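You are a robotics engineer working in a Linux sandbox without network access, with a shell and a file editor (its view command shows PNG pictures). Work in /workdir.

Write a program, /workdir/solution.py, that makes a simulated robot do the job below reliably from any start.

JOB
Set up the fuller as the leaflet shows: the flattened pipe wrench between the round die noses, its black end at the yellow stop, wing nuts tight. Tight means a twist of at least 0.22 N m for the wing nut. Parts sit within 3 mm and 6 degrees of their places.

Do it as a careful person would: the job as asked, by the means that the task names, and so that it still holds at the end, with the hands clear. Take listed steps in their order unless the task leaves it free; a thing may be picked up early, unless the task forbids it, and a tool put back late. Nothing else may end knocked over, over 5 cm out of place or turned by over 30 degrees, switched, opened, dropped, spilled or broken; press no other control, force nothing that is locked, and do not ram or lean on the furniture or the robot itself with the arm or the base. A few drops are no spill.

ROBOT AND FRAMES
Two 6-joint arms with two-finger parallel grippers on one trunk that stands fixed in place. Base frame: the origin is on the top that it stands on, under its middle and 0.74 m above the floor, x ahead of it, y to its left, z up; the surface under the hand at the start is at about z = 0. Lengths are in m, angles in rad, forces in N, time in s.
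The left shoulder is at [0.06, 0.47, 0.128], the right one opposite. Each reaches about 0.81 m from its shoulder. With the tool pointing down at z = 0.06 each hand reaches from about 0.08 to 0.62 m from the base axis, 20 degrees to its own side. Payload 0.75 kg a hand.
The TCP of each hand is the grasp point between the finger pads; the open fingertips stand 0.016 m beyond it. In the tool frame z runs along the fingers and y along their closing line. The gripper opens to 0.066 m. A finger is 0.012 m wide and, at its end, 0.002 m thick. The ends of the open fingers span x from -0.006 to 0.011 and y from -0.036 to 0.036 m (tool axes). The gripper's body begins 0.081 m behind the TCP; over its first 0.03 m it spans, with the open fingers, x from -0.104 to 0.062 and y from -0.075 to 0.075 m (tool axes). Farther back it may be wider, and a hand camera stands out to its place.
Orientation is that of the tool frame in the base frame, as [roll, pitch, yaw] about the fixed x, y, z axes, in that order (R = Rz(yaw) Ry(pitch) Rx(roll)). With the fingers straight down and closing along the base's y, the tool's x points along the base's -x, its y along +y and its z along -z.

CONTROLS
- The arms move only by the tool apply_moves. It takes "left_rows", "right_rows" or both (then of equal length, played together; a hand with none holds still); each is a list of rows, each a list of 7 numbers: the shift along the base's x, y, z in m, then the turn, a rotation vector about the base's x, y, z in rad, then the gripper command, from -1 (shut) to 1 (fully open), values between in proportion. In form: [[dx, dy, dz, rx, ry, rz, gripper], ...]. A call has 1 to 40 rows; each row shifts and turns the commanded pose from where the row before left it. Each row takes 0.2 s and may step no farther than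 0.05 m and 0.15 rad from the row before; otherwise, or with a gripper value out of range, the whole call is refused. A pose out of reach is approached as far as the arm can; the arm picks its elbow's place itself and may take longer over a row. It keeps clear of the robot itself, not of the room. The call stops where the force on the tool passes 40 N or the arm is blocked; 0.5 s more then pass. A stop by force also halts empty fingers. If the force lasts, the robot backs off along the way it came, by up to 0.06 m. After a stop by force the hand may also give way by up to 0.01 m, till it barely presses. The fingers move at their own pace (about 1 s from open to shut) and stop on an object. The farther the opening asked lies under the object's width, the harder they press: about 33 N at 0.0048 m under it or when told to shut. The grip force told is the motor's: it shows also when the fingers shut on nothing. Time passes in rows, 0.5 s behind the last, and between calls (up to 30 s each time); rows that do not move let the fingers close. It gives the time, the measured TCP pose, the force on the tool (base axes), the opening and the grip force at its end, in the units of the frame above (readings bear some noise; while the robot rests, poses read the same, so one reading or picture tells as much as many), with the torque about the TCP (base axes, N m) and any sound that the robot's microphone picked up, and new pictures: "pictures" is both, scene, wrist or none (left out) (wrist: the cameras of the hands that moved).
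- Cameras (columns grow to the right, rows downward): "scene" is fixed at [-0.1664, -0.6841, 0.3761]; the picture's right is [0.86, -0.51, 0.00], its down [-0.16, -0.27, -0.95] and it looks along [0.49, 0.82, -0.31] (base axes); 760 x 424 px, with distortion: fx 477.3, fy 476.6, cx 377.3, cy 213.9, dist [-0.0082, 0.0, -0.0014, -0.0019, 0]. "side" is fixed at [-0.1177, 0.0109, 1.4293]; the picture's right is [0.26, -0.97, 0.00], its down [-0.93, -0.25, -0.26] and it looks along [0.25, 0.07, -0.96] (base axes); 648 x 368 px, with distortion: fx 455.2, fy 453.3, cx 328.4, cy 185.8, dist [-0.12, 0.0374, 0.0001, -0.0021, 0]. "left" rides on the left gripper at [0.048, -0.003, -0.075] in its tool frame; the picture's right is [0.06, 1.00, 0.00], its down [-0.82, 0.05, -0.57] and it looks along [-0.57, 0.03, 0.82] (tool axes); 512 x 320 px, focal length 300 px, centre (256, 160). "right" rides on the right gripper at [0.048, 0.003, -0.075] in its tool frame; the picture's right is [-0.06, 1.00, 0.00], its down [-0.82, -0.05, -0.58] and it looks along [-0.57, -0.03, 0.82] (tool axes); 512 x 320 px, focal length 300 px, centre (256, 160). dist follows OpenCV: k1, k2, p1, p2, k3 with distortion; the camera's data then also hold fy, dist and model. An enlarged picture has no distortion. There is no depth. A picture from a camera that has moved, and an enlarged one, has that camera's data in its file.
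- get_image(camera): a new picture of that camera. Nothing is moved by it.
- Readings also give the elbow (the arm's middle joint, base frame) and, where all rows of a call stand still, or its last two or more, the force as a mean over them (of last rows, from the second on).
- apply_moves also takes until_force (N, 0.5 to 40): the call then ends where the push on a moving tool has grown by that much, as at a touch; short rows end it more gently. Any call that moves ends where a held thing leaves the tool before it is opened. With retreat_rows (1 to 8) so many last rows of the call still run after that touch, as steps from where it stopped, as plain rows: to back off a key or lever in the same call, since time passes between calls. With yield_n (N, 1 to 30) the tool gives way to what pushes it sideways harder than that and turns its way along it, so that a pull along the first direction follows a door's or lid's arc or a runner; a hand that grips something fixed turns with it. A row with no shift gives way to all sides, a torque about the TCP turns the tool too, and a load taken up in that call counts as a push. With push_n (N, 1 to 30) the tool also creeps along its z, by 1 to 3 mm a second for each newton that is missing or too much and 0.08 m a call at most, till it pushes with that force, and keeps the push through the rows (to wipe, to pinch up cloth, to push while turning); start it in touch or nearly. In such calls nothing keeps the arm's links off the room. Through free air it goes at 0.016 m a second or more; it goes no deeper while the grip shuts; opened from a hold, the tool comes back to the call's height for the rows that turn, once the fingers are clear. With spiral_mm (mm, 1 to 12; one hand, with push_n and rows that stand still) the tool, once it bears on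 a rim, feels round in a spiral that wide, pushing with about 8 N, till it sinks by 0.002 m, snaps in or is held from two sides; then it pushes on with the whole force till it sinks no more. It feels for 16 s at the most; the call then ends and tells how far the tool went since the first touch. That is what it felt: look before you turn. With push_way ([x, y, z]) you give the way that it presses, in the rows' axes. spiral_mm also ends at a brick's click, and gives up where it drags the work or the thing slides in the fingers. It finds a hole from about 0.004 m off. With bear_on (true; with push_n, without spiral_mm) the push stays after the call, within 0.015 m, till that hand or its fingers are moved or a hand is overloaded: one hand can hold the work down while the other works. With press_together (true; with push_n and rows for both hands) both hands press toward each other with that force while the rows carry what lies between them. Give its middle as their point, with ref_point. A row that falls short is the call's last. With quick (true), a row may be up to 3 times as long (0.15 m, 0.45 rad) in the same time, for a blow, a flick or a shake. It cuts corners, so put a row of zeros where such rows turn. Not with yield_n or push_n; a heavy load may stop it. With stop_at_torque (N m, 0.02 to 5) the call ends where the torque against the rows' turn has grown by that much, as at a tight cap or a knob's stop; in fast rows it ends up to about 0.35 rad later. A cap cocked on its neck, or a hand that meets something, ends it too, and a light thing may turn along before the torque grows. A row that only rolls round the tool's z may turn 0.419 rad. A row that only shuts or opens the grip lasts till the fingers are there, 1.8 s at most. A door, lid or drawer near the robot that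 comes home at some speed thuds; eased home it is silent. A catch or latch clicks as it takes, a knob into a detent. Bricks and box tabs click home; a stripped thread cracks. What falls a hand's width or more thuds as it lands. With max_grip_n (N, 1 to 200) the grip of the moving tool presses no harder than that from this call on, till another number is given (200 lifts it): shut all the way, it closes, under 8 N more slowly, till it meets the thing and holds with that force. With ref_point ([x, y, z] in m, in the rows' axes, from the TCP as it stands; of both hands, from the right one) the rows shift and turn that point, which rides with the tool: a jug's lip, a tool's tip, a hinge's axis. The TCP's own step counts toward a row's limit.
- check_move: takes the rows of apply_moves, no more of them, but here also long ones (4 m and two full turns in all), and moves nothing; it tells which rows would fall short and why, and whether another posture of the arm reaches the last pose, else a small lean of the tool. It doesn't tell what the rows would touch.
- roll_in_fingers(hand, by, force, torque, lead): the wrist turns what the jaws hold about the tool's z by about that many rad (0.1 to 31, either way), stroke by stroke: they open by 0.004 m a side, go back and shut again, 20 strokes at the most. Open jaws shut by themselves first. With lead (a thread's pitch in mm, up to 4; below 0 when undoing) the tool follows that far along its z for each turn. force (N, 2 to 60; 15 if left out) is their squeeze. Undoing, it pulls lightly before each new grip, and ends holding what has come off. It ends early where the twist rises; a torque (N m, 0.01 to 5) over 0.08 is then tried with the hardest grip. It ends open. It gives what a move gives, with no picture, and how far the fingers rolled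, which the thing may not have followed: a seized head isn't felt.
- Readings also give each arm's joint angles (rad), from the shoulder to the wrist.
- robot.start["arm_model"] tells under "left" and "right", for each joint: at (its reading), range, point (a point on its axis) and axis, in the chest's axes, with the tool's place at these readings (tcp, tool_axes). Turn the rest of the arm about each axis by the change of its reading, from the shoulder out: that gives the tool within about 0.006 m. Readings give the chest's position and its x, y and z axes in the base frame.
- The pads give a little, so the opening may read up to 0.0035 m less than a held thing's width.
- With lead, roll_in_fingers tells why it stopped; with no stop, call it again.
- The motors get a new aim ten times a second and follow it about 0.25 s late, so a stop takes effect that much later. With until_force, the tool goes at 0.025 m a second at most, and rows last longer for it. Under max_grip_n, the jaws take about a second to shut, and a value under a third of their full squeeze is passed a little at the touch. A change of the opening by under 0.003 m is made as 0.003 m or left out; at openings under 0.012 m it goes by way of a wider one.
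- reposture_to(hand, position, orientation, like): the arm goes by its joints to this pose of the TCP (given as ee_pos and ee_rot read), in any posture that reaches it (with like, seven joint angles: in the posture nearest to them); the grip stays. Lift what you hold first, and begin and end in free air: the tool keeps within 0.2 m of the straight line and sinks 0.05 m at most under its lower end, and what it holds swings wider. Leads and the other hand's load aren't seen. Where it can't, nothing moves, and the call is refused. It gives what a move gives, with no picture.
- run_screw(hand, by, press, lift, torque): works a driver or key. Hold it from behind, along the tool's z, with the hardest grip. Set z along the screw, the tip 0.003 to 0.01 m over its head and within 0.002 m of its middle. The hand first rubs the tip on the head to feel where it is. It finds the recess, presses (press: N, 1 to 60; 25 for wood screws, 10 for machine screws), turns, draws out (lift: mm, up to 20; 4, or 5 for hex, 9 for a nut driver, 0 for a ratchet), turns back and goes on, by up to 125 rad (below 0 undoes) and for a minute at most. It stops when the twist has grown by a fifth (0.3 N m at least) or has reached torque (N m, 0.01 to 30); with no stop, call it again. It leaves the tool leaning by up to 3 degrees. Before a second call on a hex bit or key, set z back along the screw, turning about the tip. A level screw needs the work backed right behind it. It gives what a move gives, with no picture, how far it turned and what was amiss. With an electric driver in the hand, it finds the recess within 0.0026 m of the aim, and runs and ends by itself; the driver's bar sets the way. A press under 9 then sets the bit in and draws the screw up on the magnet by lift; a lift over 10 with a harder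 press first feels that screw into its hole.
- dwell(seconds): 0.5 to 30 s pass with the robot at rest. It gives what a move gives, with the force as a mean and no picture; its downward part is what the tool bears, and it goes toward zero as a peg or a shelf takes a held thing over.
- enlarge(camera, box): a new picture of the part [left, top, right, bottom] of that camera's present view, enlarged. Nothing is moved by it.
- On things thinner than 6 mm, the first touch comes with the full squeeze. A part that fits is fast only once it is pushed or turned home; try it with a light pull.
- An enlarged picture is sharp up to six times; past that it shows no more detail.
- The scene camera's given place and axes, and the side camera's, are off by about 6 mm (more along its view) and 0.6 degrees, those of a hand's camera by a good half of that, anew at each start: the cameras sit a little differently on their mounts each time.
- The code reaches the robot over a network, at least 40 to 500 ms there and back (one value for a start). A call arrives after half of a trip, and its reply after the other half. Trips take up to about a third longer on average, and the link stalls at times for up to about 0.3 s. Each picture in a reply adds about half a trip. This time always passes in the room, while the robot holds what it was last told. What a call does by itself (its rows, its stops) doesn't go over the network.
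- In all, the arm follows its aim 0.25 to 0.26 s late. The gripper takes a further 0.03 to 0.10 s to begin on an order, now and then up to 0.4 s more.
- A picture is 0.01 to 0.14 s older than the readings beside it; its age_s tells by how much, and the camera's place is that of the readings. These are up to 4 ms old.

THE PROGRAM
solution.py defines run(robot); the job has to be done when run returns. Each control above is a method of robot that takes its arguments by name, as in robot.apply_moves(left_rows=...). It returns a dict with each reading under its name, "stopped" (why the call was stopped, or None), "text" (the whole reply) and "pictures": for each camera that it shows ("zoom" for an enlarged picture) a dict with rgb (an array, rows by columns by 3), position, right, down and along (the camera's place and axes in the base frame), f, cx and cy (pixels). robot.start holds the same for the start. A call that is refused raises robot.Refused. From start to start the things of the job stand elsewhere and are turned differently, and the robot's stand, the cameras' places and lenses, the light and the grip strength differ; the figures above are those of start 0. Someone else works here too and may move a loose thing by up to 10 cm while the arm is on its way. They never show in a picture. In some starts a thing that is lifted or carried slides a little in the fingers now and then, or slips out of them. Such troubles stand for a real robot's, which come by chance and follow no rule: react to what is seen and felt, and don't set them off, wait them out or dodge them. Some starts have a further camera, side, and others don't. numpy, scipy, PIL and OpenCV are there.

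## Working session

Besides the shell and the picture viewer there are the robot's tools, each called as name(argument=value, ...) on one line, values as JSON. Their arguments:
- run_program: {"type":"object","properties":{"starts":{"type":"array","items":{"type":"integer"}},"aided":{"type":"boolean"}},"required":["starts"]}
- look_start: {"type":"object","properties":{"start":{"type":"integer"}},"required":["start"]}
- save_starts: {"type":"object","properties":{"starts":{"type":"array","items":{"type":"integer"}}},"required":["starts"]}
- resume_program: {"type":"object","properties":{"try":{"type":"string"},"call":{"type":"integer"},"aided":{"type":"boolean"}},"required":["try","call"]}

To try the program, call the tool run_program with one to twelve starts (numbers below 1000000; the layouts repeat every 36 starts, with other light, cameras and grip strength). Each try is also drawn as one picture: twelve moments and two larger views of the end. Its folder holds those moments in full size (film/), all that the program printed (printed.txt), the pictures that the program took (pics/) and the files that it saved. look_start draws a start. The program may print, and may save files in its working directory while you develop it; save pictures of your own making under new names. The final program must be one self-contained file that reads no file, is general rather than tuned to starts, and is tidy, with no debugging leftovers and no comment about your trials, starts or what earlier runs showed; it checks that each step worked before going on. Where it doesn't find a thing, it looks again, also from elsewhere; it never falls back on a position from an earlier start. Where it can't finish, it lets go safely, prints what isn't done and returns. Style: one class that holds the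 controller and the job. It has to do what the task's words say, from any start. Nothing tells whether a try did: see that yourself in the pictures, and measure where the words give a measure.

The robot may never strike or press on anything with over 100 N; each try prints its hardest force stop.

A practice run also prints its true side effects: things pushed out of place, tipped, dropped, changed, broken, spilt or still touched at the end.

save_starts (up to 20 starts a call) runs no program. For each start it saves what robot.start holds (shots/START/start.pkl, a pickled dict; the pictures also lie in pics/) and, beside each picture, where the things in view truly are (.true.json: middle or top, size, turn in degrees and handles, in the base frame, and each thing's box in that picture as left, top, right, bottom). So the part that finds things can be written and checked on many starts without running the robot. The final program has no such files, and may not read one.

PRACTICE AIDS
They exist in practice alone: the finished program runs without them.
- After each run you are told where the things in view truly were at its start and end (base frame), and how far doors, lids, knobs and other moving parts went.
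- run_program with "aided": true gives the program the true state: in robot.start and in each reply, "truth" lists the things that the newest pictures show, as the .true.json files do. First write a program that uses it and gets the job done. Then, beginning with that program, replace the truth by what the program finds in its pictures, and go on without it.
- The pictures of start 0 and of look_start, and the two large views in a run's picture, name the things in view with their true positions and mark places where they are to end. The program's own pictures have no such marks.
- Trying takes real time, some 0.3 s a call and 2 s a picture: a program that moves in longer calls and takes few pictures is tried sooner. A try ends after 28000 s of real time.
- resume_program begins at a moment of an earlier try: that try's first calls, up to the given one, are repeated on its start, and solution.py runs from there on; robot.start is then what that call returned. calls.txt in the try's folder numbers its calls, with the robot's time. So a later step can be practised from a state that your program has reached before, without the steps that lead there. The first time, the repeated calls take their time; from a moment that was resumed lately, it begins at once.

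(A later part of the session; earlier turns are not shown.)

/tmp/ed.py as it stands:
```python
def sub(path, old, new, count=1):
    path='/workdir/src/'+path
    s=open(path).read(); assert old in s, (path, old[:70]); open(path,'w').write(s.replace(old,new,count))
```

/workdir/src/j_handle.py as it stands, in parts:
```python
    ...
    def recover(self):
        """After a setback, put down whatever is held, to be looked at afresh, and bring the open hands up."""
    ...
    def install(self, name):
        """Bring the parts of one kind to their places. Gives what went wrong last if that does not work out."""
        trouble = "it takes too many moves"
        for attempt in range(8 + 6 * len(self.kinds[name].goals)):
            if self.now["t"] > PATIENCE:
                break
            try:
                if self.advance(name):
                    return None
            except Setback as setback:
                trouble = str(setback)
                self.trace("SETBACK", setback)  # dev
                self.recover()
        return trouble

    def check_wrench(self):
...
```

run_program(starts=[1081,1082,1084,1085,1086,1089,1092,1093,1096,1098,1099,1107])

```text
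start 1081: the program ran to its end; ended at 1042 s after 739 calls; force stops 0; side effects: none; picture: runs/050_start1081/film.png
truly, at the start (base frame, m): short round-nosed die middle [0.25, -0.3, 0.021], turned -90.0 degrees; stock rest middle [0.31, 0.4, 0.023], turned -91.0 degrees; flattened pipe wrench middle [0.118, 0.29, 0.008], turned -95.0 degrees; die guide middle [0.175, 0.132, 0.013], turned -175.0 degrees; long round-nosed die middle [0.32, -0.38, 0.036], turned -90.0 degrees; spacer sleeve middle [0.253, -0.181, 0.027], turned 165.0 degrees; spacer sleeve middle [0.231, -0.505, 0.027], turned -21.0 degrees; wing nut middle [0.138, -0.198, 0.012], turned -124.0 degrees; wing nut middle [0.083, -0.289, 0.012], turned -104.0 degrees; long flat die middle [0.32, -0.3, 0.036], turned -90.0 degrees; short flat die middle [0.25, -0.38, 0.021], turned -90.0 degrees; work gloves middle [0.611, 0.467, 0.013], turned -90.0 degrees; leaflet middle [0.486, -0.085, 0.133], turned -88.0 degrees
truly, at the end (base frame, m): short round-nosed die middle [0.28, -0.02, 0.029], turned -90.0 degrees; stock rest middle [0.18, -0.02, 0.035], turned -90.0 degrees; flattened pipe wrench middle [0.216, -0.031, 0.054], turned -90.0 degrees; die guide middle [0.28, -0.02, 0.079], turned -90.0 degrees; long round-nosed die middle [0.28, -0.02, 0.085], turned -90.0 degrees; spacer sleeve middle [0.28, -0.095, 0.039], turned 165.0 degrees; spacer sleeve middle [0.28, 0.055, 0.039], turned -155.0 degrees; wing nut middle [0.28, -0.095, 0.09], turned 150.0 degrees; wing nut middle [0.28, 0.055, 0.09], turned 146.0 degrees; short flat die middle [0.25, -0.38, 0.021], turned -90.0 degrees; long flat die middle [0.32, -0.3, 0.036], turned -90.0 degrees; work gloves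 middle [0.611, 0.467, 0.013], turned -90.0 degrees; chain middle [0.61, -0.545, 0.025], turned -90.0 degrees

start 1082: the program ran to its end; ended at 1047 s after 722 calls; force stops 0; side effects: none; picture: runs/050_start1082/film.png
truly, at the start (base frame, m): short round-nosed die middle [0.3, -0.35, 0.021], turned -90.0 degrees; stock rest middle [0.193, -0.18, 0.023], turned 11.0 degrees; flattened pipe wrench middle [0.353, 0.311, 0.008], turned -87.0 degrees; die guide middle [0.213, 0.191, 0.013], turned -177.0 degrees; long round-nosed die middle [0.37, -0.43, 0.036], turned -90.0 degrees; spacer sleeve middle [0.126, -0.333, 0.027], turned 56.0 degrees; spacer sleeve middle [0.217, -0.116, 0.027], turned -89.0 degrees; wing nut middle [0.266, -0.262, 0.012], turned -56.0 degrees; wing nut middle [0.195, -0.459, 0.012], turned -108.0 degrees; long flat die middle [0.37, -0.35, 0.036], turned -90.0 degrees; short flat die middle [0.3, -0.43, 0.021], turned -90.0 degrees
truly, at the end (base frame, m): short round-nosed die middle [0.33, -0.07, 0.029], turned -90.0 degrees; stock rest middle [0.23, -0.07, 0.035], turned -90.0 degrees; flattened pipe wrench middle [0.267, -0.08, 0.054], turned -90.0 degrees; die guide middle [0.33, -0.07, 0.079], turned -90.0 degrees; long round-nosed die middle [0.33, -0.07, 0.085], turned -90.0 degrees; spacer sleeve middle [0.33, 0.005, 0.039], turned 161.0 degrees; spacer sleeve middle [0.33, -0.145, 0.039], turned -102.0 degrees; wing nut middle [0.33, -0.145, 0.09], turned 147.0 degrees; wing nut middle [0.33, 0.005, 0.09], turned 145.0 degrees; short flat die middle [0.3, -0.43, 0.021], turned -90.0 degrees; long flat die middle [0.37, -0.35, 0.036], turned -90.0 degrees

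start 1084: the program ran to its end; ended at 1081 s after 707 calls; force stops 0; side effects: none; picture: runs/050_start1084/film.png
truly, at the start (base frame, m): short round-nosed die middle [0.3, -0.25, 0.021], turned -90.0 degrees; stock rest middle [0.262, 0.363, 0.023], turned -146.0 degrees; flattened pipe wrench middle [0.062, 0.106, 0.008], turned 90.0 degrees; die guide middle [0.435, 0.201, 0.013], turned -85.0 degrees; long round-nosed die middle [0.37, -0.33, 0.036], turned -90.0 degrees; spacer sleeve middle [0.353, -0.127, 0.027], turned -176.0 degrees; spacer sleeve middle [0.305, -0.134, 0.027], turned -69.0 degrees; wing nut middle [0.143, -0.103, 0.012], turned -95.0 degrees; wing nut middle [0.253, -0.317, 0.012], turned -91.0 degrees; short flat die middle [0.3, -0.33, 0.021], turned -90.0 degrees; long flat die middle [0.37, -0.25, 0.036], turned -90.0 degrees
truly, at the end (base frame, m): short round-nosed die middle [0.33, 0.03, 0.029], turned -90.0 degrees; stock rest middle [0.23, 0.03, 0.035], turned -90.0 degrees; flattened pipe wrench middle [0.267, 0.019, 0.054], turned -90.0 degrees; die guide middle [0.33, 0.031, 0.079], turned -90.0 degrees; long round-nosed die middle [0.329, 0.03, 0.085], turned 90.0 degrees; spacer sleeve middle [0.329, -0.045, 0.039], turned -164.0 degrees; spacer sleeve middle [0.33, 0.104, 0.039], turned 179.0 degrees; wing nut middle [0.33, 0.105, 0.09], turned 151.0 degrees; wing nut middle [0.33, -0.045, 0.09], turned 148.0 degrees; short flat die middle [0.3, -0.33, 0.021], turned -90.0 degrees; long flat die middle [0.37, -0.25, 0.036], turned -90.0 degrees

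start 1085: the program ran to its end; ended at 1243 s after 801 calls; force stops 0; side effects: none; picture: runs/050_start1085/film.png
truly, at the start (base frame, m): short round-nosed die middle [0.25, -0.3, 0.021], turned -90.0 degrees; stock rest middle [0.063, 0.22, 0.023], turned 165.0 degrees; flattened pipe wrench middle [0.196, 0.333, 0.008], turned 81.0 degrees; die guide middle [0.424, 0.205, 0.013], turned 134.0 degrees; long round-nosed die middle [0.32, -0.38, 0.036], turned -90.0 degrees; spacer sleeve middle [0.367, -0.216, 0.027], turned -119.0 degrees; spacer sleeve middle [0.231, -0.102, 0.027], turned 106.0 degrees; wing nut middle [0.141, -0.284, 0.012], turned -125.0 degrees; wing nut middle [0.153, -0.352, 0.012], turned -139.0 degrees; short flat die middle [0.25, -0.38, 0.021], turned -90.0 degrees; long flat die middle [0.32, -0.3, 0.036], turned -90.0 degrees; work gloves middle [0.611, 0.467, 0.013], turned -90.0 degrees; chain middle [0.61, -0.545, 0.025], turned -90.0 degrees
truly, at the end (base frame, m): short round-nosed die middle [0.28, -0.02, 0.029], turned -90.0 degrees; stock rest middle [0.18, -0.02, 0.035], turned 90.0 degrees; flattened pipe wrench middle [0.217, -0.029, 0.054], turned -90.0 degrees; die guide middle [0.28, -0.019, 0.079], turned 90.0 degrees; long round-nosed die middle [0.28, -0.02, 0.085], turned -90.0 degrees; spacer sleeve middle [0.28, -0.096, 0.039], turned -104.0 degrees; spacer sleeve middle [0.28, 0.054, 0.039], turned 105.0 degrees; wing nut middle [0.28, -0.095, 0.09], turned 148.0 degrees; wing nut middle [0.28, 0.055, 0.09], turned -36.0 degrees; short flat die middle [0.25, -0.38, 0.021], turned -90.0 degrees; long flat die middle [0.32, -0.3, 0.036], turned -90.0 degrees; work gloves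 middle [0.611, 0.467, 0.013], turned -90.0 degrees; chain middle [0.61, -0.545, 0.025], turned -90.0 degrees

start 1086: the program ran to its end; ended at 1038 s after 701 calls; force stops 0; side effects: none; picture: runs/050_start1086/film.png
truly, at the start (base frame, m): short round-nosed die middle [0.3, -0.3, 0.021], turned -90.0 degrees; stock rest middle [0.178, 0.074, 0.023], turned 49.0 degrees; flattened pipe wrench middle [0.42, 0.32, 0.008], turned -115.0 degrees; die guide middle [0.177, 0.205, 0.013], turned -16.0 degrees; long round-nosed die middle [0.37, -0.38, 0.036], turned -90.0 degrees; spacer sleeve middle [0.53, -0.36, 0.027], turned -50.0 degrees; spacer sleeve middle [0.112, 0.044, 0.027], turned -9.0 degrees; wing nut middle [0.241, -0.203, 0.012], turned -99.0 degrees; wing nut middle [0.205, -0.304, 0.012], turned 122.0 degrees; short flat die middle [0.3, -0.38, 0.021], turned -90.0 degrees; long flat die middle [0.37, -0.3, 0.036], turned -90.0 degrees; work gloves middle [0.661, 0.467, 0.013], turned -90.0 degrees; chain middle [0.66, -0.545, 0.025], turned -90.0 degrees
truly, at the end (base frame, m): short round-nosed die middle [0.33, -0.02, 0.029], turned -91.0 degrees; stock rest middle [0.23, -0.021, 0.035], turned 90.0 degrees; flattened pipe wrench middle [0.267, -0.031, 0.054], turned -90.0 degrees; die guide middle [0.33, -0.02, 0.079], turned -90.0 degrees; long round-nosed die middle [0.329, -0.019, 0.085], turned -90.0 degrees; spacer sleeve middle [0.33, -0.095, 0.039], turned 11.0 degrees; spacer sleeve middle [0.33, 0.055, 0.039], turned -140.0 degrees; wing nut middle [0.33, -0.095, 0.09], turned 147.0 degrees; wing nut middle [0.33, 0.055, 0.09], turned 148.0 degrees; short flat die middle [0.3, -0.38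, 0.021], turned -90.0 degrees; long flat die middle [0.37, -0.3, 0.036], turned -90.0 degrees

start 1089: the program ran to its end; ended at 1196 s after 750 calls; force stops 0; side effects: none; picture: runs/050_start1089/film.png
truly, at the start (base frame, m): short round-nosed die middle [0.3, -0.3, 0.021], turned -90.0 degrees; stock rest middle [0.42, 0.159, 0.023], turned 141.0 degrees; flattened pipe wrench middle [0.306, 0.355, 0.008], turned -165.0 degrees; die guide middle [0.148, 0.098, 0.013], turned -113.0 degrees; long round-nosed die middle [0.37, -0.38, 0.036], turned -90.0 degrees; spacer sleeve middle [0.214, -0.474, 0.027], turned 85.0 degrees; spacer sleeve middle [0.492, -0.343, 0.027], turned -75.0 degrees; wing nut middle [0.131, -0.159, 0.012], turned -106.0 degrees; wing nut middle [0.117, -0.293, 0.012], turned 118.0 degrees; long flat die middle [0.37, -0.3, 0.036], turned -90.0 degrees; short flat die middle [0.3, -0.38, 0.021], turned -90.0 degrees; work gloves middle [0.661, 0.467, 0.013], turned -90.0 degrees; leaflet middle [0.582, -0.091, 0.133], turned -94.0 degrees
truly, at the end (base frame, m): short round-nosed die middle [0.33, -0.02, 0.029], turned -91.0 degrees; stock rest middle [0.23, -0.02, 0.035], turned -90.0 degrees; flattened pipe wrench middle [0.267, -0.03, 0.054], turned -90.0 degrees; die guide middle [0.33, -0.02, 0.079], turned -90.0 degrees; long round-nosed die middle [0.33, -0.02, 0.085], turned -90.0 degrees; spacer sleeve middle [0.33, 0.055, 0.039], turned -12.0 degrees; spacer sleeve middle [0.33, -0.095, 0.039], turned -21.0 degrees; wing nut middle [0.33, 0.055, 0.09], turned 146.0 degrees; wing nut middle [0.33, -0.095, 0.09], turned -33.0 degrees; short flat die middle [0.3, -0.38, 0.021],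 turned -90.0 degrees; long flat die middle [0.37, -0.3, 0.036], turned -90.0 degrees

start 1092: the program ran to its end; ended at 1249 s after 835 calls; force stops 0; side effects: none; picture: runs/050_start1092/film.png
truly, at the start (base frame, m): short round-nosed die middle [0.3, -0.35, 0.021], turned -90.0 degrees; stock rest middle [0.438, 0.165, 0.023], turned -100.0 degrees; flattened pipe wrench middle [0.094, 0.158, 0.008], turned 119.0 degrees; die guide middle [0.453, -0.055, 0.013], turned 87.0 degrees; long round-nosed die middle [0.37, -0.43, 0.036], turned -90.0 degrees; spacer sleeve middle [0.064, -0.121, 0.027], turned -28.0 degrees; spacer sleeve middle [0.257, -0.206, 0.027], turned -75.0 degrees; wing nut middle [0.082, -0.261, 0.012], turned -99.0 degrees; wing nut middle [0.168, -0.361, 0.012], turned -52.0 degrees; long flat die middle [0.37, -0.35, 0.036], turned -90.0 degrees; short flat die middle [0.3, -0.43, 0.021], turned -90.0 degrees; work gloves middle [0.661, 0.417, 0.013], turned -90.0 degrees
truly, at the end (base frame, m): short round-nosed die middle [0.33, -0.07, 0.029], turned -90.0 degrees; stock rest middle [0.23, -0.07, 0.035], turned -90.0 degrees; flattened pipe wrench middle [0.267, -0.08, 0.054], turned -90.0 degrees; die guide middle [0.329, -0.07, 0.079], turned -90.0 degrees; long round-nosed die middle [0.33, -0.07, 0.085], turned -90.0 degrees; spacer sleeve middle [0.329, 0.005, 0.039], turned -77.0 degrees; spacer sleeve middle [0.33, -0.146, 0.039], turned -75.0 degrees; wing nut middle [0.33, -0.145, 0.09], turned 153.0 degrees; wing nut middle [0.33, 0.005, 0.09], turned 131.0 degrees; short flat die middle [0.3, -0.43, 0.021], turned -90.0 degrees; long flat die middle [0.37, -0.35, 0.036],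 turned -90.0 degrees

start 1093: the program ran to its end; ended at 1387 s after 966 calls; force stops 0; side effects: none; picture: runs/050_start1093/film.png
truly, at the start (base frame, m): short round-nosed die middle [0.3, -0.3, 0.021], turned -90.0 degrees; stock rest middle [0.253, -0.099, 0.023], turned -70.0 degrees; flattened pipe wrench middle [0.265, 0.318, 0.008], turned -108.0 degrees; die guide middle [0.138, 0.051, 0.013], turned -79.0 degrees; long round-nosed die middle [0.37, -0.38, 0.036], turned -90.0 degrees; spacer sleeve middle [0.137, -0.352, 0.027], turned 7.0 degrees; spacer sleeve middle [0.39, -0.209, 0.027], turned -133.0 degrees; wing nut middle [0.098, -0.24, 0.012], turned -97.0 degrees; wing nut middle [0.227, -0.372, 0.012], turned -74.0 degrees; long flat die middle [0.37, -0.3, 0.036], turned -90.0 degrees; short flat die middle [0.3, -0.38, 0.021], turned -90.0 degrees; work gloves middle [0.661, 0.467, 0.013], turned -90.0 degrees
truly, at the end (base frame, m): short round-nosed die middle [0.33, -0.021, 0.029], turned -90.0 degrees; stock rest middle [0.23, -0.02, 0.035], turned -90.0 degrees; flattened pipe wrench middle [0.267, -0.031, 0.054], turned -90.0 degrees; die guide middle [0.33, -0.021, 0.079], turned -90.0 degrees; long round-nosed die middle [0.329, -0.02, 0.085], turned -90.0 degrees; spacer sleeve middle [0.331, 0.055, 0.039], turned -49.0 degrees; spacer sleeve middle [0.33, -0.095, 0.039], turned -132.0 degrees; wing nut middle [0.33, 0.055, 0.09], turned 148.0 degrees; wing nut middle [0.33, -0.095, 0.09], turned 148.0 degrees; short flat die middle [0.3, -0.38, 0.021], turned -90.0 degrees; long flat die middle [0.37, -0.3, 0.036], turned -90.0 degrees

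start 1096: the program ran to its end; ended at 1104 s after 661 calls; force stops 0; side effects: none; picture: runs/050_start1096/film.png
truly, at the start (base frame, m): short round-nosed die middle [0.25, -0.25, 0.021], turned -90.0 degrees; stock rest middle [0.213, -0.114, 0.023], turned 178.0 degrees; flattened pipe wrench middle [0.36, 0.313, 0.008], turned 41.0 degrees; die guide middle [0.091, 0.281, 0.013], turned -13.0 degrees; long round-nosed die middle [0.32, -0.33, 0.036], turned -90.0 degrees; spacer sleeve middle [0.136, -0.108, 0.027], turned -72.0 degrees; spacer sleeve middle [0.394, -0.135, 0.027], turned -28.0 degrees; wing nut middle [0.069, -0.236, 0.012], turned -127.0 degrees; wing nut middle [0.144, -0.253, 0.012], turned -114.0 degrees; long flat die middle [0.32, -0.25, 0.036], turned -90.0 degrees; short flat die middle [0.25, -0.33, 0.021], turned -90.0 degrees; work gloves middle [0.611, 0.517, 0.013], turned -90.0 degrees; chain middle [0.61, -0.495, 0.025], turned -90.0 degrees
truly, at the end (base frame, m): short round-nosed die middle [0.28, 0.029, 0.029], turned -90.0 degrees; stock rest middle [0.18, 0.029, 0.035], turned 90.0 degrees; flattened pipe wrench middle [0.217, 0.02, 0.054], turned -89.0 degrees; die guide middle [0.28, 0.03, 0.079], turned -90.0 degrees; long round-nosed die middle [0.28, 0.029, 0.085], turned 90.0 degrees; spacer sleeve middle [0.28, 0.104, 0.039], turned -99.0 degrees; spacer sleeve middle [0.28, -0.045, 0.039], turned -14.0 degrees; wing nut middle [0.28, 0.105, 0.09], turned 147.0 degrees; wing nut middle [0.28, -0.045, 0.09], turned 132.0 degrees; short flat die middle [0.25, -0.33, 0.021], turned -90.0 degrees; long flat die middle [0.32, -0.25, 0.036], turned -90.0 degrees; work gloves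 middle [0.611, 0.517, 0.013], turned -90.0 degrees; chain middle [0.61, -0.495, 0.025], turned -90.0 degrees

start 1098: the program ran to its end; ended at 1765 s after 1300 calls; force stops 0; side effects: wing nut is still touched; picture: runs/050_start1098/film.png
truly, at the start (base frame, m): short round-nosed die middle [0.25, -0.3, 0.021], turned -90.0 degrees; stock rest middle [0.008, 0.119, 0.023], turned 9.0 degrees; flattened pipe wrench middle [0.153, 0.316, 0.008], turned -93.0 degrees; die guide middle [0.214, 0.112, 0.013], turned -120.0 degrees; long round-nosed die middle [0.32, -0.38, 0.036], turned -90.0 degrees; spacer sleeve middle [0.323, 0.162, 0.027], turned -126.0 degrees; spacer sleeve middle [-0.008, -0.321, 0.027], turned 16.0 degrees; wing nut middle [0.117, -0.25, 0.012], turned -36.0 degrees; wing nut middle [0.144, -0.316, 0.012], turned -115.0 degrees; long flat die middle [0.32, -0.3, 0.036], turned -90.0 degrees; short flat die middle [0.25, -0.38, 0.021], turned -90.0 degrees; work gloves middle [0.611, 0.467, 0.013], turned -90.0 degrees
truly, at the end (base frame, m): short round-nosed die middle [0.28, -0.02, 0.029], turned -90.0 degrees; stock rest middle [0.18, -0.02, 0.035], turned -90.0 degrees; flattened pipe wrench middle [0.217, -0.029, 0.054], turned -90.0 degrees; die guide middle [0.28, -0.021, 0.079], turned -90.0 degrees; long round-nosed die middle [0.32, -0.38, 0.036], turned -90.0 degrees; spacer sleeve middle [0.28, 0.054, 0.039], turned -140.0 degrees; spacer sleeve middle [0.28, -0.095, 0.039], turned -59.0 degrees; wing nut middle [0.28, -0.095, 0.09], turned -31.0 degrees; wing nut middle [0.279, 0.058, 0.104], turned 0.0 degrees; leaflet middle [0.54, 0.029, 0.133], turned -101.0 degrees; long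 flat die middle [0.32, -0.3, 0.036], turned -90.0 degrees; work gloves middle [0.611, 0.467, 0.013], turned -90.0 degrees; short flat die middle [0.25, -0.38, 0.021], turned -90.0 degrees
DEV LIMIT

start 1099: the program ran to its end; ended at 1044 s after 578 calls; force stops 0; side effects: none; picture: runs/050_start1099/film.png
truly, at the start (base frame, m): short round-nosed die middle [0.3, -0.25, 0.021], turned -90.0 degrees; stock rest middle [0.172, -0.084, 0.023], turned -137.0 degrees; flattened pipe wrench middle [0.253, 0.311, 0.008], turned -116.0 degrees; die guide middle [0.151, 0.053, 0.013], turned 50.0 degrees; long round-nosed die middle [0.37, -0.33, 0.036], turned -90.0 degrees; spacer sleeve middle [0.453, -0.369, 0.027], turned 97.0 degrees; spacer sleeve middle [0.426, -0.084, 0.027], turned -40.0 degrees; wing nut middle [0.234, -0.219, 0.012], turned -75.0 degrees; wing nut middle [0.166, -0.196, 0.012], turned -128.0 degrees; long flat die middle [0.37, -0.25, 0.036], turned -90.0 degrees; short flat die middle [0.3, -0.33, 0.021], turned -90.0 degrees; leaflet middle [0.616, 0.068, 0.133], turned -71.0 degrees
truly, at the end (base frame, m): short round-nosed die middle [0.33, 0.03, 0.029], turned -90.0 degrees; stock rest middle [0.23, 0.03, 0.035], turned -90.0 degrees; flattened pipe wrench middle [0.267, 0.02, 0.054], turned -90.0 degrees; die guide middle [0.33, 0.031, 0.079], turned 90.0 degrees; long round-nosed die middle [0.33, 0.031, 0.085], turned 90.0 degrees; spacer sleeve middle [0.329, -0.045, 0.039], turned 141.0 degrees; spacer sleeve middle [0.33, 0.105, 0.039], turned -131.0 degrees; wing nut middle [0.33, -0.045, 0.09], turned 149.0 degrees; wing nut middle [0.33, 0.105, 0.09], turned 148.0 degrees; short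 flat die middle [0.3, -0.33, 0.021], turned -90.0 degrees; long flat die middle [0.37, -0.25, 0.036], turned -90.0 degrees

start 1107: the program ran to its end; ended at 1025 s after 666 calls; force stops 0; side effects: none; picture: runs/050_start1107/film.png
truly, at the start (base frame, m): short round-nosed die middle [0.25, -0.3, 0.021], turned -90.0 degrees; stock rest middle [0.199, 0.155, 0.023], turned 167.0 degrees; flattened pipe wrench middle [0.105, 0.328, 0.008], turned 101.0 degrees; die guide middle [0.325, 0.152, 0.013], turned 129.0 degrees; long round-nosed die middle [0.32, -0.38, 0.036], turned -90.0 degrees; spacer sleeve middle [0.127, -0.219, 0.027], turned 89.0 degrees; spacer sleeve middle [0.181, 0.037, 0.027], turned -65.0 degrees; wing nut middle [0.067, -0.239, 0.012], turned -53.0 degrees; wing nut middle [0.083, -0.336, 0.012], turned -95.0 degrees; long flat die middle [0.32, -0.3, 0.036], turned -90.0 degrees; short flat die middle [0.25, -0.38, 0.021], turned -90.0 degrees; work gloves middle [0.611, 0.467, 0.013], turned -90.0 degrees
truly, at the end (base frame, m): short round-nosed die middle [0.28, -0.02, 0.029], turned -90.0 degrees; stock rest middle [0.18, -0.02, 0.035], turned -90.0 degrees; flattened pipe wrench middle [0.217, -0.029, 0.054], turned -90.0 degrees; die guide middle [0.28, -0.019, 0.079], turned 90.0 degrees; long round-nosed die middle [0.28, -0.02, 0.085], turned -90.0 degrees; spacer sleeve middle [0.28, -0.096, 0.039], turned 115.0 degrees; spacer sleeve middle [0.281, 0.055, 0.039], turned -49.0 degrees; wing nut middle [0.28, -0.095, 0.09], turned 149.0 degrees; wing nut middle [0.28, 0.055, 0.09], turned -33.0 degrees; short flat die middle [0.25, -0.38, 0.021], turned -90.0 degrees; long flat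 die middle [0.32, -0.3, 0.036], turned -90.0 degrees; work gloves middle [0.611, 0.467, 0.013], turned -90.0 degrees; chain middle [0.61, -0.545, 0.025], turned -90.0 degrees
```

```bash
cd /workdir; grep -n -B3 -A1 "angle = 0.33 if quick" src/*.py; grep -n "LEG\|SETBACK\|RETRY\|stopped" runs/050_start1098/trace.txt | cut -c1-170 | tail -50; for d in runs/050_*; do echo $d $(grep -c RETRY $d/trace.txt) $(grep SETBACK $d/trace.txt | cut -d' ' -f4- | tr '\n' ';'); done
```

```text
src/h_move.py-32-    def aims(self, hand, stations, pace, quick=False):
src/h_move.py-33-        """The joint angles to ask for, row by row, so that the arm goes through these stations: each joint is led by its friction."""
src/h_move.py-34-        aims, lead = [self.aim(hand)], np.clip(hand.slack, -STICTION, STICTION)
src/h_move.py:35:        angle = 0.33 if quick else min(4 * pace, 0.12)
src/h_move.py-36-        stations = in_steps(hand.arm, [hand.joints] + list(stations), pace, angle)
17:217 364s LEG short die right 0.74 True 44.00 10.00 start 0.57 lean 0 carry
37:246 406s LEG stock rest left 6.19 False 14.00 40.00 start 1.07 lean 0 carry
49:269 439s LEG stock rest left 0.22 True 42.00 10.00 start 0.05 lean 0 carry
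108:347 474s LEG wrench left 5.37 True 24.00 30.00 start 2.62 lean 0 carry
140:587 860s SETBACK it is nowhere to be seen
160:651 957s LEG sleeve left 0.00 True 22.00 0.00 start 0.00 lean 0 carry
200:719 1014s LEG sleeve right 5.65 True 22.00 40.00 start 3.79 lean 0 carry
202:723 1019s SETBACK it is not where it was
231:977 1403s LEG sleeve right 8.72 True 22.00 40.00 start 4.87 lean 0 carry
249:1006 1446s stopped stopped in row 5 (right hand): it sank and bears again, or is held from two sides; the commanded pose is now the measured one
262:1022 1469s LEG guide left 0.12 True 55.60 0.00 start 0.01 lean 0 carry
278:1047 1505s stopped stopped in row 5 (left hand): it sank and bears again, or is held from two sides; the commanded pose is now the measured one
286:1130 1527s LEG wing nut right 0.53 True 20.40 0.00 start 0.49 lean 0 carry
342:1238 1725s stopped stopped in row 18 (right hand): the torque grew by the amount asked; the commanded pose is now the measured one
349:1276 1730s LEG wing nut right 1.47 True 20.40 20.00 start 0.77 lean 0 carry
runs/050_start1081 0
runs/050_start1082 1
runs/050_start1084 0 the way there is blocked;it slipped out of the fingers;the way there is blocked;
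runs/050_start1085 0 it is not where it was;
runs/050_start1086 0 it is not where it was;it is not where it was;
runs/050_start1089 0 the way there is blocked;it is not where it was;
runs/050_start1092 1 the way there is blocked;it is not where it was;
runs/050_start1093 2 it is not where it was;it slipped out of the fingers;it slipped out of the fingers;
runs/050_start1096 0 it is not where it was;
runs/050_start1098 0 it is nowhere to be seen;it is not where it was;
runs/050_start1099 1
runs/050_start1107 0 it is not where it was;
```

```bash
cd /workdir; cat dev/build.py; grep -n -B1 "# dev$" src/*.py | grep -A1 -- ":$" | grep -v "^--" | cut -c1-170; sed -n 28,36p src/h_move.py
```

```text
import glob,sys,re
src=''.join(open(f).read() for f in sorted(glob.glob('/workdir/src/*.py')))
if 'final' in sys.argv:
    src=''.join(l for l in src.splitlines(True) if not l.rstrip().endswith('# dev'))
else:
    src+=open('/workdir/dev/hooks.py').read()
    for extra in sys.argv[1:]: src+='\n'+open(extra).read()
compile(src,'solution.py','exec'); open('/workdir/solution.py','w').write(src); print(len(src.splitlines()),'lines')
src/g_find.py-51-        for find in spot(views, full, self.others(), full.stances)[:1]:
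src/g_find.py:52:            self.trace("rack", find.score)  # dev
src/h_move.py-28-        if self.now["stopped"]:
src/h_move.py:29:            self.trace("stopped", self.now["stopped"])  # dev
src/j_handle.py-17-        if length(miss[[0, 2]]) > 5 * MM:
src/j_handle.py:18:            self.trace("short", miss * 1e3)  # dev
src/j_handle.py-270-        for step in range(12):
src/j_handle.py:271:            self.trace("snug", self.twist(hand), friction, hand.joints[5])  # dev
        if self.now["stopped"]:
            self.trace("stopped", self.now["stopped"])  # dev
        return not self.now["stopped"]

    def aims(self, hand, stations, pace, quick=False):
        """The joint angles to ask for, row by row, so that the arm goes through these stations: each joint is led by its friction."""
        aims, lead = [self.aim(hand)], np.clip(hand.slack, -STICTION, STICTION)
        angle = 0.33 if quick else min(4 * pace, 0.12)
        stations = in_steps(hand.arm, [hand.joints] + list(stations), pace, angle)
```

```bash
cd /workdir; cat src/g_find.py src/h_move.py src/z_run.py
```

```text
    # ------------------------------------------------------------ finding things

    def known(self, *but):
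        return [thing for thing in self.things if thing.frame is not None and not any(thing is one for one in but)]

    def others(self, *but):
        """Model and pose of everything that is known to stand about."""
        return [(thing.model, thing.frame) for thing in self.known(*but)]

    def accept(self, part, find):
        part.frame, part.floor, part.play = find.frame, find.floor, find.play

    def sight(self, part, view, reach, least):
        """Fit a part anew near where it is believed to be. Tells whether it is there."""
        others = self.others(part)
        starts = [part.frame] + [frame for _, frame in slide(view, part.model, part.frame, reach, others, 2)]
        fits = [rate(view, part.model, start, others, part.floor, part.play, (reach / 3, reach / 4, 5, 3, 2, 2)) for start in starts]
        found = max(fits, key=lambda one: one.score)
        self.snap(view, "sight %s p%.2f" % (part.name, found.painted), part.model, found.frame, others, found.score, gap(part.frame, found.frame))  # dev
        if found.score > least:
            part.frame = found.frame
        return found.score > least

    def find_base(self, views):
        """Find the base in the views and calibrate both arms on it."""
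        kind = kind_of(self.base.model, BLUE)
        finds = [(find, view) for view in views for find in spot([view], kind, [], kind.stances)[:1]]
        for find, first in sorted(finds, key=lambda one: -one[0].score)[:3]:
            self.base.frame = heading(raised(find.frame, -find.frame[2, 3]))
            self.errors[:] = 0
            for reach in (45, 15):
                self.doubt, anchored = np.diag(ALL_ERRORS ** 2), set()
                for view in sorted(views, key=lambda view: view is not first):
                    self.forget(view.hand, 9)
                    view.frame = self.tool(view.hand, view.joints) @ view.hand.mount
                    if coverage(view, self.base.model, self.base.frame)[1] > 0.25 and self.anchor(view, (), reach, CONVINCING if reach > 15 else FAINT):
                        anchored.add(view.hand.name)
            for view in views:
                self.forget(view.hand, 9)
                view.frame = self.tool(view.hand, view.joints) @ view.hand.mount
            if len(anchored) == 2:
                self.walls.frame = self.base.frame
                return True
        self.base.frame = None
        return False

    def find_rack(self, views):
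        """Find the rack in the views, and with it the dies that stand in it."""
        full = kind_of(rack_shape([(self.kinds[name].model, slot) for name, slot in RACK_SLOTS.items()]), WOOD)
        for find in spot(views, full, self.others(), full.stances)[:1]:
            self.trace("rack", find.score)  # dev
            if find.score > FAINT:
                self.rack.frame = find.frame
                for part in self.parts:
                    if part.name in RACK_SLOTS:
                        part.frame, part.floor = find.frame @ RACK_SLOTS[part.name], RACK_SLOTS[part.name][2, 3]

    def find_parts(self, views):
        """Look in the views for whatever is not known to be anywhere, standing upright."""
        if self.leaflet.frame is None:
            self.leaflet.frame = find_leaflet(views)
        if self.rack.frame is None:
            self.find_rack(views)
        for name in ("guide", "wrench", "stock rest", "wing nut", "sleeve"):
            kind, missing = self.kinds[name], [part for part in self.parts if part.name == name and part.frame is None]
            finds = spot(views, kind, self.others(), kind.stances[:1], len(missing)) if missing else []
            self.trace_finds(name, finds)  # dev
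            for part, find in zip(missing, finds):
                if find.score > FAINT:
                    self.accept(part, find)

    def outlook(self, hand, place, roll):
        """The posture that has the tool over a place, with the camera looking down and out at this roll of the wrist."""
        joints = self.joints_for(hand, pose(place, DOWN))
        joints[5] = roll
        return self.nearest_joints(hand, self.tool(hand, joints) @ spun(Y * 8 * DEG))

    def look_round(self, hand, place):
        """Views all round from over a place. The first of them also calibrate the hand's camera."""
        shots = []
        self.make_room(hand)
        for roll in np.arange(-150, 151, 60) * DEG * (1 if hand.joints[5] < 0 else -1):
            if shots:
                self.glide(hand, [self.outlook(hand, place, roll)], 0.04)
            else:
                self.travel(hand, self.outlook(hand, place, roll))
            shots.append((self.picture(hand), hand.joints))
        if hand.table is None:
            pictures = [picture for picture, _ in shots]
            hand.mount, hand.table = fit_mount(pictures, hand.mount, OPEN), table_colour(pictures)
        return [self.view(hand, picture, joints, OPEN) for picture, joints in shots]

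    def survey(self, wanted):
        """Look over the bench with both hands, from one place after another, until the wanted parts are found."""
        for x, y, z in OUTLOOKS:
            views = []
            for hand in self.hands:
                with suppress(Setback):
                    views += self.look_round(hand, (x, y * hand.side, z))
            if self.base.frame is not None or self.find_base(views):
                self.find_parts(views)
                for part in wanted:
                    if part.frame is None and (self.rack.frame is not None or part.name not in RACK_SLOTS):
                        self.follow(part, spot(views, part.kind, self.others(), part.kind.stances))
                if all(part.frame is not None for part in wanted):
                    return

    def vantages(self, place, distance):
        """Hands and postures that have a place in view from a distance: the easiest first, and each from another side."""
        obstacles, options, eyes = self.obstacles(), [], []
        for hand, yaw, tilt, farther in itertools.product(self.hands, np.arange(0, 360, 30), (0, 20, -20, 40, -30), (0, 0.3)):
            axes = turn(Z * yaw * DEG) @ DOWN @ turn(Y * tilt * DEG)
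            frame = pose(place - axes @ carry(hand.mount, (1 + farther) * distance * (Z - 0.15 * Y)), axes)
            options.append((self.strain(hand, frame) + ((tilt - 10) / 20) ** 2 + 20 * farther, hand, frame))
        for cost, hand, frame in sorted(options, key=lambda option: option[0]):
            eye = (frame @ hand.mount)[:3, 3]
            if cost < np.inf and all(length(eye - other) > distance / 3 for other in eyes) and clearance(frame, OPEN, obstacles) > 0.03:
                eyes.append(eye)
                yield hand, self.joints_for(hand, frame)

    def views_of(self, place, distance, count):
        """Views of a place from so many sides, each taken when it is asked for."""
        for hand, joints in itertools.islice(self.vantages(place, distance), count + 3):
            with suppress(Setback):
                if count:
                    self.make_room(hand)
                    self.travel(hand, joints)
                    count -= 1
                    yield self.look(hand)

    def examine(self, part, place):
        """Look round a place on the table from three sides. Gives the finds of a part's kind there, best first.
        A find counts for more where it lies flat on the table, the same way up as the part was, and near where it was."""
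        kind, views, others = part.kind, list(self.views_of(place * (1, 1, 0), 0.27, 3)), self.others()
        finds = spot(views, kind, others, kind.stances)
        finds += scrutinise(views, kind, others, kind.stances) + scrutinise(views, kind, others, kind.tumbles)
        nests = [raised(self.base.frame @ goal, share * kind.entry) for goal in kind.goals for share in (0, 0.6)]
        for nest in nests + [part.home] if views and part.home is not None else ():
            for axis in (0 * X, X, -X, Y, -Y) if length(nest[:2, 3] - place[:2]) < 0.15 or nest is part.home else ():
                finds.append(settle(views, kind.model, nest @ spun((8 if nest is part.home else 14) * DEG * axis), others))
        finds = [find for find in finds if on_bench(carry(find.frame, kind.model.middle)) and sunk(kind.model, find.frame, others) < 0.1]
        for find in finds:
            upright, away = (1, np.inf) if part.last is None else (part.last[2, 2], length(gap(part.last, find.frame)[:2]))
            find.score += 0.03 * (find.play == 1) + 0.06 * upright * find.frame[2, 2] + 0.05 * np.exp(-(away / 0.08) ** 2)
        self.trace_finds("examine", distinct(kind, finds), views, kind, others)  # dev
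        return distinct(kind, finds)

    def follow(self, part, leads):
        """Examine the likeliest leads, and those that turn up on the way, until the part is plain to see."""
        for _ in range(3):
            leads = [lead for lead in distinct(part.kind, leads) if lead.score > DOUBTFUL - 0.05
                     and all(apart(part.kind, lead.frame, seen.frame) > 0.04 for seen in part.examined)]
            if leads and part.frame is None:
                finds = self.examine(part, carry(leads[0].frame, part.model.middle))
                central = [find for find in finds if length(gap(leads[0].frame, find.frame)[:2]) < 0.08]
                part.examined += central + [Record(score=0.0, frame=leads[0].frame)]
                leads += finds
                if finds and finds[0].score > CONVINCING + 0.06:
                    self.accept(part, finds[0])

    def search(self, part):
        """Look for a lost part round where it was last, then all over the bench; in the end take the best that was seen."""
        part.examined = []
        if part.last is not None:
            self.follow(part, [Record(score=1.0, frame=part.last)])
        if part.frame is None:
            self.survey([part])
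        for find in distinct(part.kind, part.examined)[:1]:
            if part.frame is None and find.score > FAINT:
                self.accept(part, find)
        if part.frame is None:
            raise Setback("it is nowhere to be seen")

    # ------------------------------------------------------------ moving

    def note(self, reply):
        self.now = reply
        for hand in self.hands:
            joints = backward(hand.arm, self.reading(hand))
            self.forget(hand, length((joints - hand.joints) * (1, 1, 1, 1, 1, 0.3)) / 0.3)
            hand.joints = joints

    def width(self, hand):
        return self.now[hand.name + "_width"]

    def bears(self, hand):
        """Whether something pushes the hand up harder than its joints' friction could."""
        return self.now[hand.name + "_ft_force"][2] > BEARING

    def aim(self, hand):
        """The joint angles that the arm is being told to hold."""
        return hand.joints + sag(hand.joints) + hand.slack

    def send(self, hand, rows, **options):
        """Play rows with one hand. Tells whether they ran to their end."""
        try:
            self.note(self.robot.apply_moves(**{hand.name + "_rows": rows}, **options))
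        except self.robot.Refused as refusal:
            raise Setback("the robot refuses the move") from refusal
        if self.now["stopped"]:
            self.trace("stopped", self.now["stopped"])  # dev
        return not self.now["stopped"]

    def aims(self, hand, stations, pace, quick=False):
        """The joint angles to ask for, row by row, so that the arm goes through these stations: each joint is led by its friction."""
        aims, lead = [self.aim(hand)], np.clip(hand.slack, -STICTION, STICTION)
        angle = 0.33 if quick else min(4 * pace, 0.12)
        stations = in_steps(hand.arm, [hand.joints] + list(stations), pace, angle)
        for last, joints in zip(stations, stations[1:]):
            lead = np.clip(lead + 6 * (joints - last), -STICTION, STICTION)
            aims.append(joints + sag(joints) + lead)
        return in_steps(hand.arm, aims, 0.047, max(angle + 0.02, 0.14))

    def glide(self, hand, stations, pace=TRAVEL_PACE, touching=False, **options):
        """Move through joint stations. Tells whether the arm kept up with them to the end."""
        aims = self.aims(hand, stations, pace, options.get("quick"))
        calls = [aims[first:first + 41] for first in range(0, len(aims) - 1, 40)]
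        finished = all(self.send(hand, rows_through(hand.arm, call, hand.opening), **options) and abs(call[-1] - hand.joints).max() < 0.25 for call in calls)
        hand.slack = aims[-1] - hand.joints - sag(hand.joints) if finished else np.zeros(6)
        if not touching:
            hand.slack = np.clip(hand.slack, -STICTION, STICTION)
        return finished

    def sweep(self, hand, frames, pace, **options):
        """Move the tool through poses that lie close together, or as near to them as the arm reaches without winding a joint round."""
        stations = np.unwrap([hand.joints] + [self.nearest_joints(hand, frame) for frame in frames], axis=0)[1:]
        return self.glide(hand, np.clip(stations, *hand.arm.limits.T), pace, **options)

    def line(self, hand, target, pace=0.012, **options):
        start = self.tool(hand)
        step = gap(start, target)
        shares = np.linspace(0, 1, int(max(length(step[:3]) / pace, length(step[3:]) / 0.1)) + 2)[1:]
        return self.sweep(hand, [nudged(start, share * step) for share in shares], 1.2 * pace, **options)

    def nearest_joints(self, hand, frame, reach=0.604):
        """The joint angles for a pose, or for one close to it that is within the arm's reach and limits."""
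        joints = self.joints_for(hand, frame)
        wrist = carry(forward(hand.arm, joints)[0], hand.arm.wrist)
        if length(wrist - hand.arm.points[1]) > reach:
            joints = self.joints_for(hand, drawn_in(hand.arm, frame, reach - 0.003))
        return np.clip(joints, *hand.arm.limits.T)

    def trim(self, hand, target, tolerance=1 * MM, point=PAD):
        """Move to a pose and correct by the readings until a point of the tool is within the tolerance."""
        for attempt in range(4):
            miss = gap(self.tool(hand) @ pose(point), target @ pose(point))
            if self.bears(hand) and miss[2] < 0:
                target = raised(target, 0.5 * MM - miss[2])
            elif length(miss * (1, 1, 0.5, 0.06, 0.06, 0.06)) < tolerance:
                break
            if not self.line(hand, target):
                raise Setback("the hand met something")

    def set_opening(self, hand, opening):
        hand.opening = opening
        self.send(hand, rows_through(hand.arm, [hand.joints] * 2, opening))

    def picture(self, hand):
        self.send(hand, rows_through(hand.arm, [hand.joints] * 2, hand.opening), pictures="wrist")
        return self.now["pictures"][hand.name]

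    def look(self, hand):
        return self.view(hand, self.picture(hand), hand.joints, self.width(hand))

    # ------------------------------------------------------------ keeping clear

    def obstacles(self, *but):
        """Points on all that stands about, each with the number of times that a gap to it counts."""
        things = [thing for thing in self.known(*but) + [self.walls] if thing.frame is not None]
        return np.vstack([np.insert(carry(thing.frame, thing.model.skin), 3, thing.leeway, axis=1) for thing in things])

    def lifted(self, hand, joints, height, reach):
        """The posture that has the hand and its load above a height, the wrist within a reach of the shoulder, and the waist off its limit."""
        frame = self.tool(hand, joints)
        bottom = min(carry(frame, PAD)[2], lowest(hand.held.model, frame @ hand.grasp) if hand.held else np.inf)
        joints = self.nearest_joints(hand, raised(frame, max(height - bottom, 0)), reach)
        return np.r_[np.clip(joints[0], 0.03 - WAIST_LIMIT, WAIST_LIMIT - 0.03), joints[1:]] if height else joints

    def detours(self, hand, end):
        """The corners of ways to a posture: up and straight across, or else by the open air ahead, where the tool turns."""
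        start = hand.joints
        far = length(self.tool(hand, end)[:2, 3] - self.tool(hand)[:2, 3]) > 0.06
        for height, reach in itertools.product((0.085, 0.125, 0.16, 0.21, 0.29) if far else (0, 0.085, 0.125, 0.16), (0.6, 0.52, 0.42)):
            yield [self.lifted(hand, joints, height, limit) for joints, limit in ((start, 0.6), (start, reach), (end, reach), (end, 0.6))]
        for height, y in itertools.product((0.125, 0.2), (0.12, 0.3)):
            ahead = [self.nearest_joints(hand, pose((0.28, y * hand.side, height + 0.04), self.tool(hand, joints)[:3, :3])) for joints in (start, end)]
            yield [self.lifted(hand, start, height, 0.6), *ahead, self.lifted(hand, end, height, 0.6)]

    def routes(self, hand, end):
        """Ways through joint space to a posture: those with room to spare, then the least tight of the others."""
        obstacles, load, options = self.obstacles(), hand.held and (hand.held.model, hand.grasp), []
        for corners in self.detours(hand, end):
            frames = [self.tool(hand, joints) for joints in in_steps(hand.arm, [hand.joints] + corners + [end], 0.03, 0.25)]
            spans = np.array([length(gap(*pair) * (1, 1, 1, 0.08, 0.08, 0.08)) for pair in zip(frames, frames[1:])])
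            wanted = np.minimum(0.03, 0.004 + 0.4 * np.minimum(spans.cumsum(), spans.sum() - spans.cumsum()))[:-1]
            room = np.array([clearance(frame, self.width(hand), obstacles, load) for frame in frames[1:-1]])
            if (room >= wanted).all():
                yield corners + [end]
            else:
                options.append((spans.sum() + 40 * np.maximum(wanted - room, 0).sum() + 4 * (room < 1.5 * MM).sum(), corners + [end]))
        self.trace("tight route", min(cost for cost, _ in options) if options else None)  # dev
        yield from (corners for _, corners in sorted(options, key=lambda option: option[0])[:4])

    def in_reach(self, hand, aims):
        """Whether the robot's own controller would follow these aims, or the first 40 of them."""
        with suppress(self.robot.Refused):
            reply = self.robot.check_move(**{hand.name + "_rows": rows_through(hand.arm, aims[:41], hand.opening)})["text"]
            if "every row is in reach" not in reply:  # dev
                self.trace("refused", reply[:300])  # dev
            return "every row is in reach" in reply
        return False

    def allowed(self, hand, corners):
        return self.in_reach(hand, in_steps(hand.arm, [self.aim(hand)] + [joints + sag(joints) for joints in corners], 0.12, 0.6))

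    def travel(self, hand, end):
        """Go to a posture through free air. A way that grazes what the controller allows is the last resort, and is gone bit by bit."""
        grazing = []
        for corners in itertools.islice(self.routes(hand, end), 6):
            if self.allowed(hand, corners):
                stations = [hand.joints]
                for corner in corners:
                    stations += [corner, corner] if length(corner - stations[-1]) > 0.01 else []
                stations = stations[1:-1] + [end]
                if self.in_reach(hand, self.aims(hand, stations, TRAVEL_PACE)):
                    bits = [stations]
                    break
                grazing = grazing or [[joints] for joints in in_steps(hand.arm, [hand.joints] + corners, 0.06, 0.4)[1:]]
        else:
            bits = grazing
        if not bits or not all(self.glide(hand, bit) for bit in bits):
            raise Setback("the way there is blocked")

    def make_room(self, hand):
        for other in self.hands:
            if other is not hand and other.side * self.tool(other)[1, 3] < 0.43:
                self.park(other)

    def park(self, hand):
        joints = self.joints_for(hand, pose((0.26, 0.48 * hand.side, 0.24), DOWN))
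        self.travel(hand, np.r_[joints[:5], np.clip(hand.joints[5], -1.5, 1.5)])


def run(robot):
    Fitter(robot).work()
```

```bash
cd /workdir; python3 - <<'E'
exec(open('/tmp/ed.py').read())
sub('h_move.py','''        if self.now["stopped"]:
''','''        if self.now["stopped"]:  # dev
''')
sub('j_handle.py','''                self.trace("SETBACK", setback)  # dev
                self.recover()
''','''                self.trace("SETBACK", setback)  # dev
                with suppress(Setback):
                    self.recover()
''')
E
python3 dev/build.py final; grep -n "trace\|snap\|\.note\b\|checkpoint\|print(\|open(\|# dev\|pickle\|truth" solution.py; python3 - <<'E'
import ast,re,collections,builtins
src=open('/workdir/solution.py').read(); t=ast.parse(src)
words=collections.Counter(re.findall(r'[A-Za-z_]\w*',src))
defs=[n.name for n in ast.walk(t) if isinstance(n,(ast.FunctionDef,ast.ClassDef))]+[x.id for n in t.body if isinstance(n,ast.Assign) for tg in n.targets for x in ast.walk(tg) if isinstance(x,ast.Name)]
print('unused top',[d for d in defs if words[d]<2])
for f in ast.walk(t):
    if isinstance(f,ast.FunctionDef):
        st={n.id for n in ast.walk(f) if isinstance(n,ast.Name) and isinstance(n.ctx,ast.Store)}|{a.arg for a in f.args.args}
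        ld={n.id for n in ast.walk(f) if isinstance(n,ast.Name) and isinstance(n.ctx,ast.Load)}
        u=st-ld-{'_','self'}
        if u: print('unused local',f.name,u)
import importlib.util
s=importlib.util.spec_from_file_location('s','/workdir/solution.py'); m=importlib.util.module_from_spec(s); s.loader.exec_module(m)
for f in [n for n in t.body if isinstance(n,ast.FunctionDef)]+[n for c in t.body if isinstance(c,ast.ClassDef) for n in c.body if isinstance(n,ast.FunctionDef)]:
    st={n.id for n in ast.walk(f) if isinstance(n,ast.Name) and isinstance(n.ctx,ast.Store)}|{n.arg for n in ast.walk(f) if isinstance(n,ast.arg)}|{n.name for n in ast.walk(f) if isinstance(n,(ast.FunctionDef,ast.ExceptHandler))}
    u={n.id for n in ast.walk(f) if isinstance(n,ast.Name) and isinstance(n.ctx,ast.Load)}-st-set(vars(m))-set(vars(builtins))
    if u: print('UNDEFINED',f.name,u)
print('classes',[n.name for n in t.body if isinstance(n,ast.ClassDef)], 'max line',max(map(len,src.splitlines())))
E
sed -n 1,25p solution.py; grep -n "#" solution.py | grep -v "# ----" | cut -c1-190
```

```text
1885 lines
1186:            self.note(self.robot.apply_moves(**{hand.name + "_rows": rows}, **options))
1877:                print(f"Not done: {', '.join(names[index:])} ({name}: {trouble}).")
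unused top ['run', '__init__']
unused local trim {'attempt'}
unused local feed {'attempt'}
unused local snug {'step'}
unused local install {'attempt'}
classes ['Setback', 'Fitter'] max line 162
"""Sets up the fuller: short die, stock rest, wrench, sleeves, guide, wing nuts and long die, in the leaflet's order.

Parts are found by fitting edge models to the hand cameras' pictures. The fixed base of the fuller serves as the reference
on which the arms' errors are learnt, so each part is steered into its place by sight and then seen to sit there.
"""
import itertools
from collections import Counter
from contextlib import suppress
from types import SimpleNamespace as Record

import cv2
import numpy as np
from scipy.spatial import ConvexHull, cKDTree
from scipy.spatial.transform import Rotation

MM = 0.001
DEG = np.pi / 180
X, Y, Z = np.eye(3)


# ---------------------------------------------------------------- poses (4 x 4 matrices)

def turn(vector):
    return cv2.Rodrigues(np.asarray(vector, float))[0]

287:# A finger in the tool frame, on the +y side of a shut gripper: its tapering body and the knuckle above it.
291:# The three straight edges that make its outline in the hand camera's picture.
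295:# The gripper's rail, its finger carriers, the camera, the bracket on the other side, and the wrist, in the tool frame.
305:# Each paint against the table's colour: mean and spread of warmth, greenness and lightness (logarithms).
311:# The warmth and greenness that all paints fade to in the shade.
313:# How well a model has to explain a picture.
692:# Beyond these angles the controller holds that the arm would meet the robot's body, or the arm is too straight to steer.
875:# The tool's pose on a wing nut that it turns; the nut's height when it is down on the guide; its thread's pitch.
880:# The spread of an arm's unknown errors: lasting joint offsets, passing ones, the tool's mounting, the arm's stand.
888:# The twist (N m) that the wing nuts get beyond the wrist's own friction.
890:# The time (s) after which no new step is begun.
892:# The places over which the left hand, and mirrored the right one, looks all round.
```

```bash
cd /workdir; sed -i 's/for attempt in range(/for _ in range(/; s/for step in range(12):/for _ in range(12):/' src/h_move.py src/j_handle.py; diff -r src /tmp/src_bak12 | grep "^[<>]"; python3 dev/build.py >/dev/null && python3 dev/build.py final; cp -r src /tmp/src_bak13; cp solution.py /tmp/final13.py
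```

```text
<         if self.now["stopped"]:  # dev
>         if self.now["stopped"]:
<         for _ in range(4):
>         for attempt in range(4):
<         for _ in range(4):
>         for attempt in range(4):
<         for _ in range(12):
>         for step in range(12):
<         for _ in range(8 + 6 * len(self.kinds[name].goals)):
>         for attempt in range(8 + 6 * len(self.kinds[name].goals)):
<                 with suppress(Setback):
<                     self.recover()
>                 self.recover()
1885 lines
```

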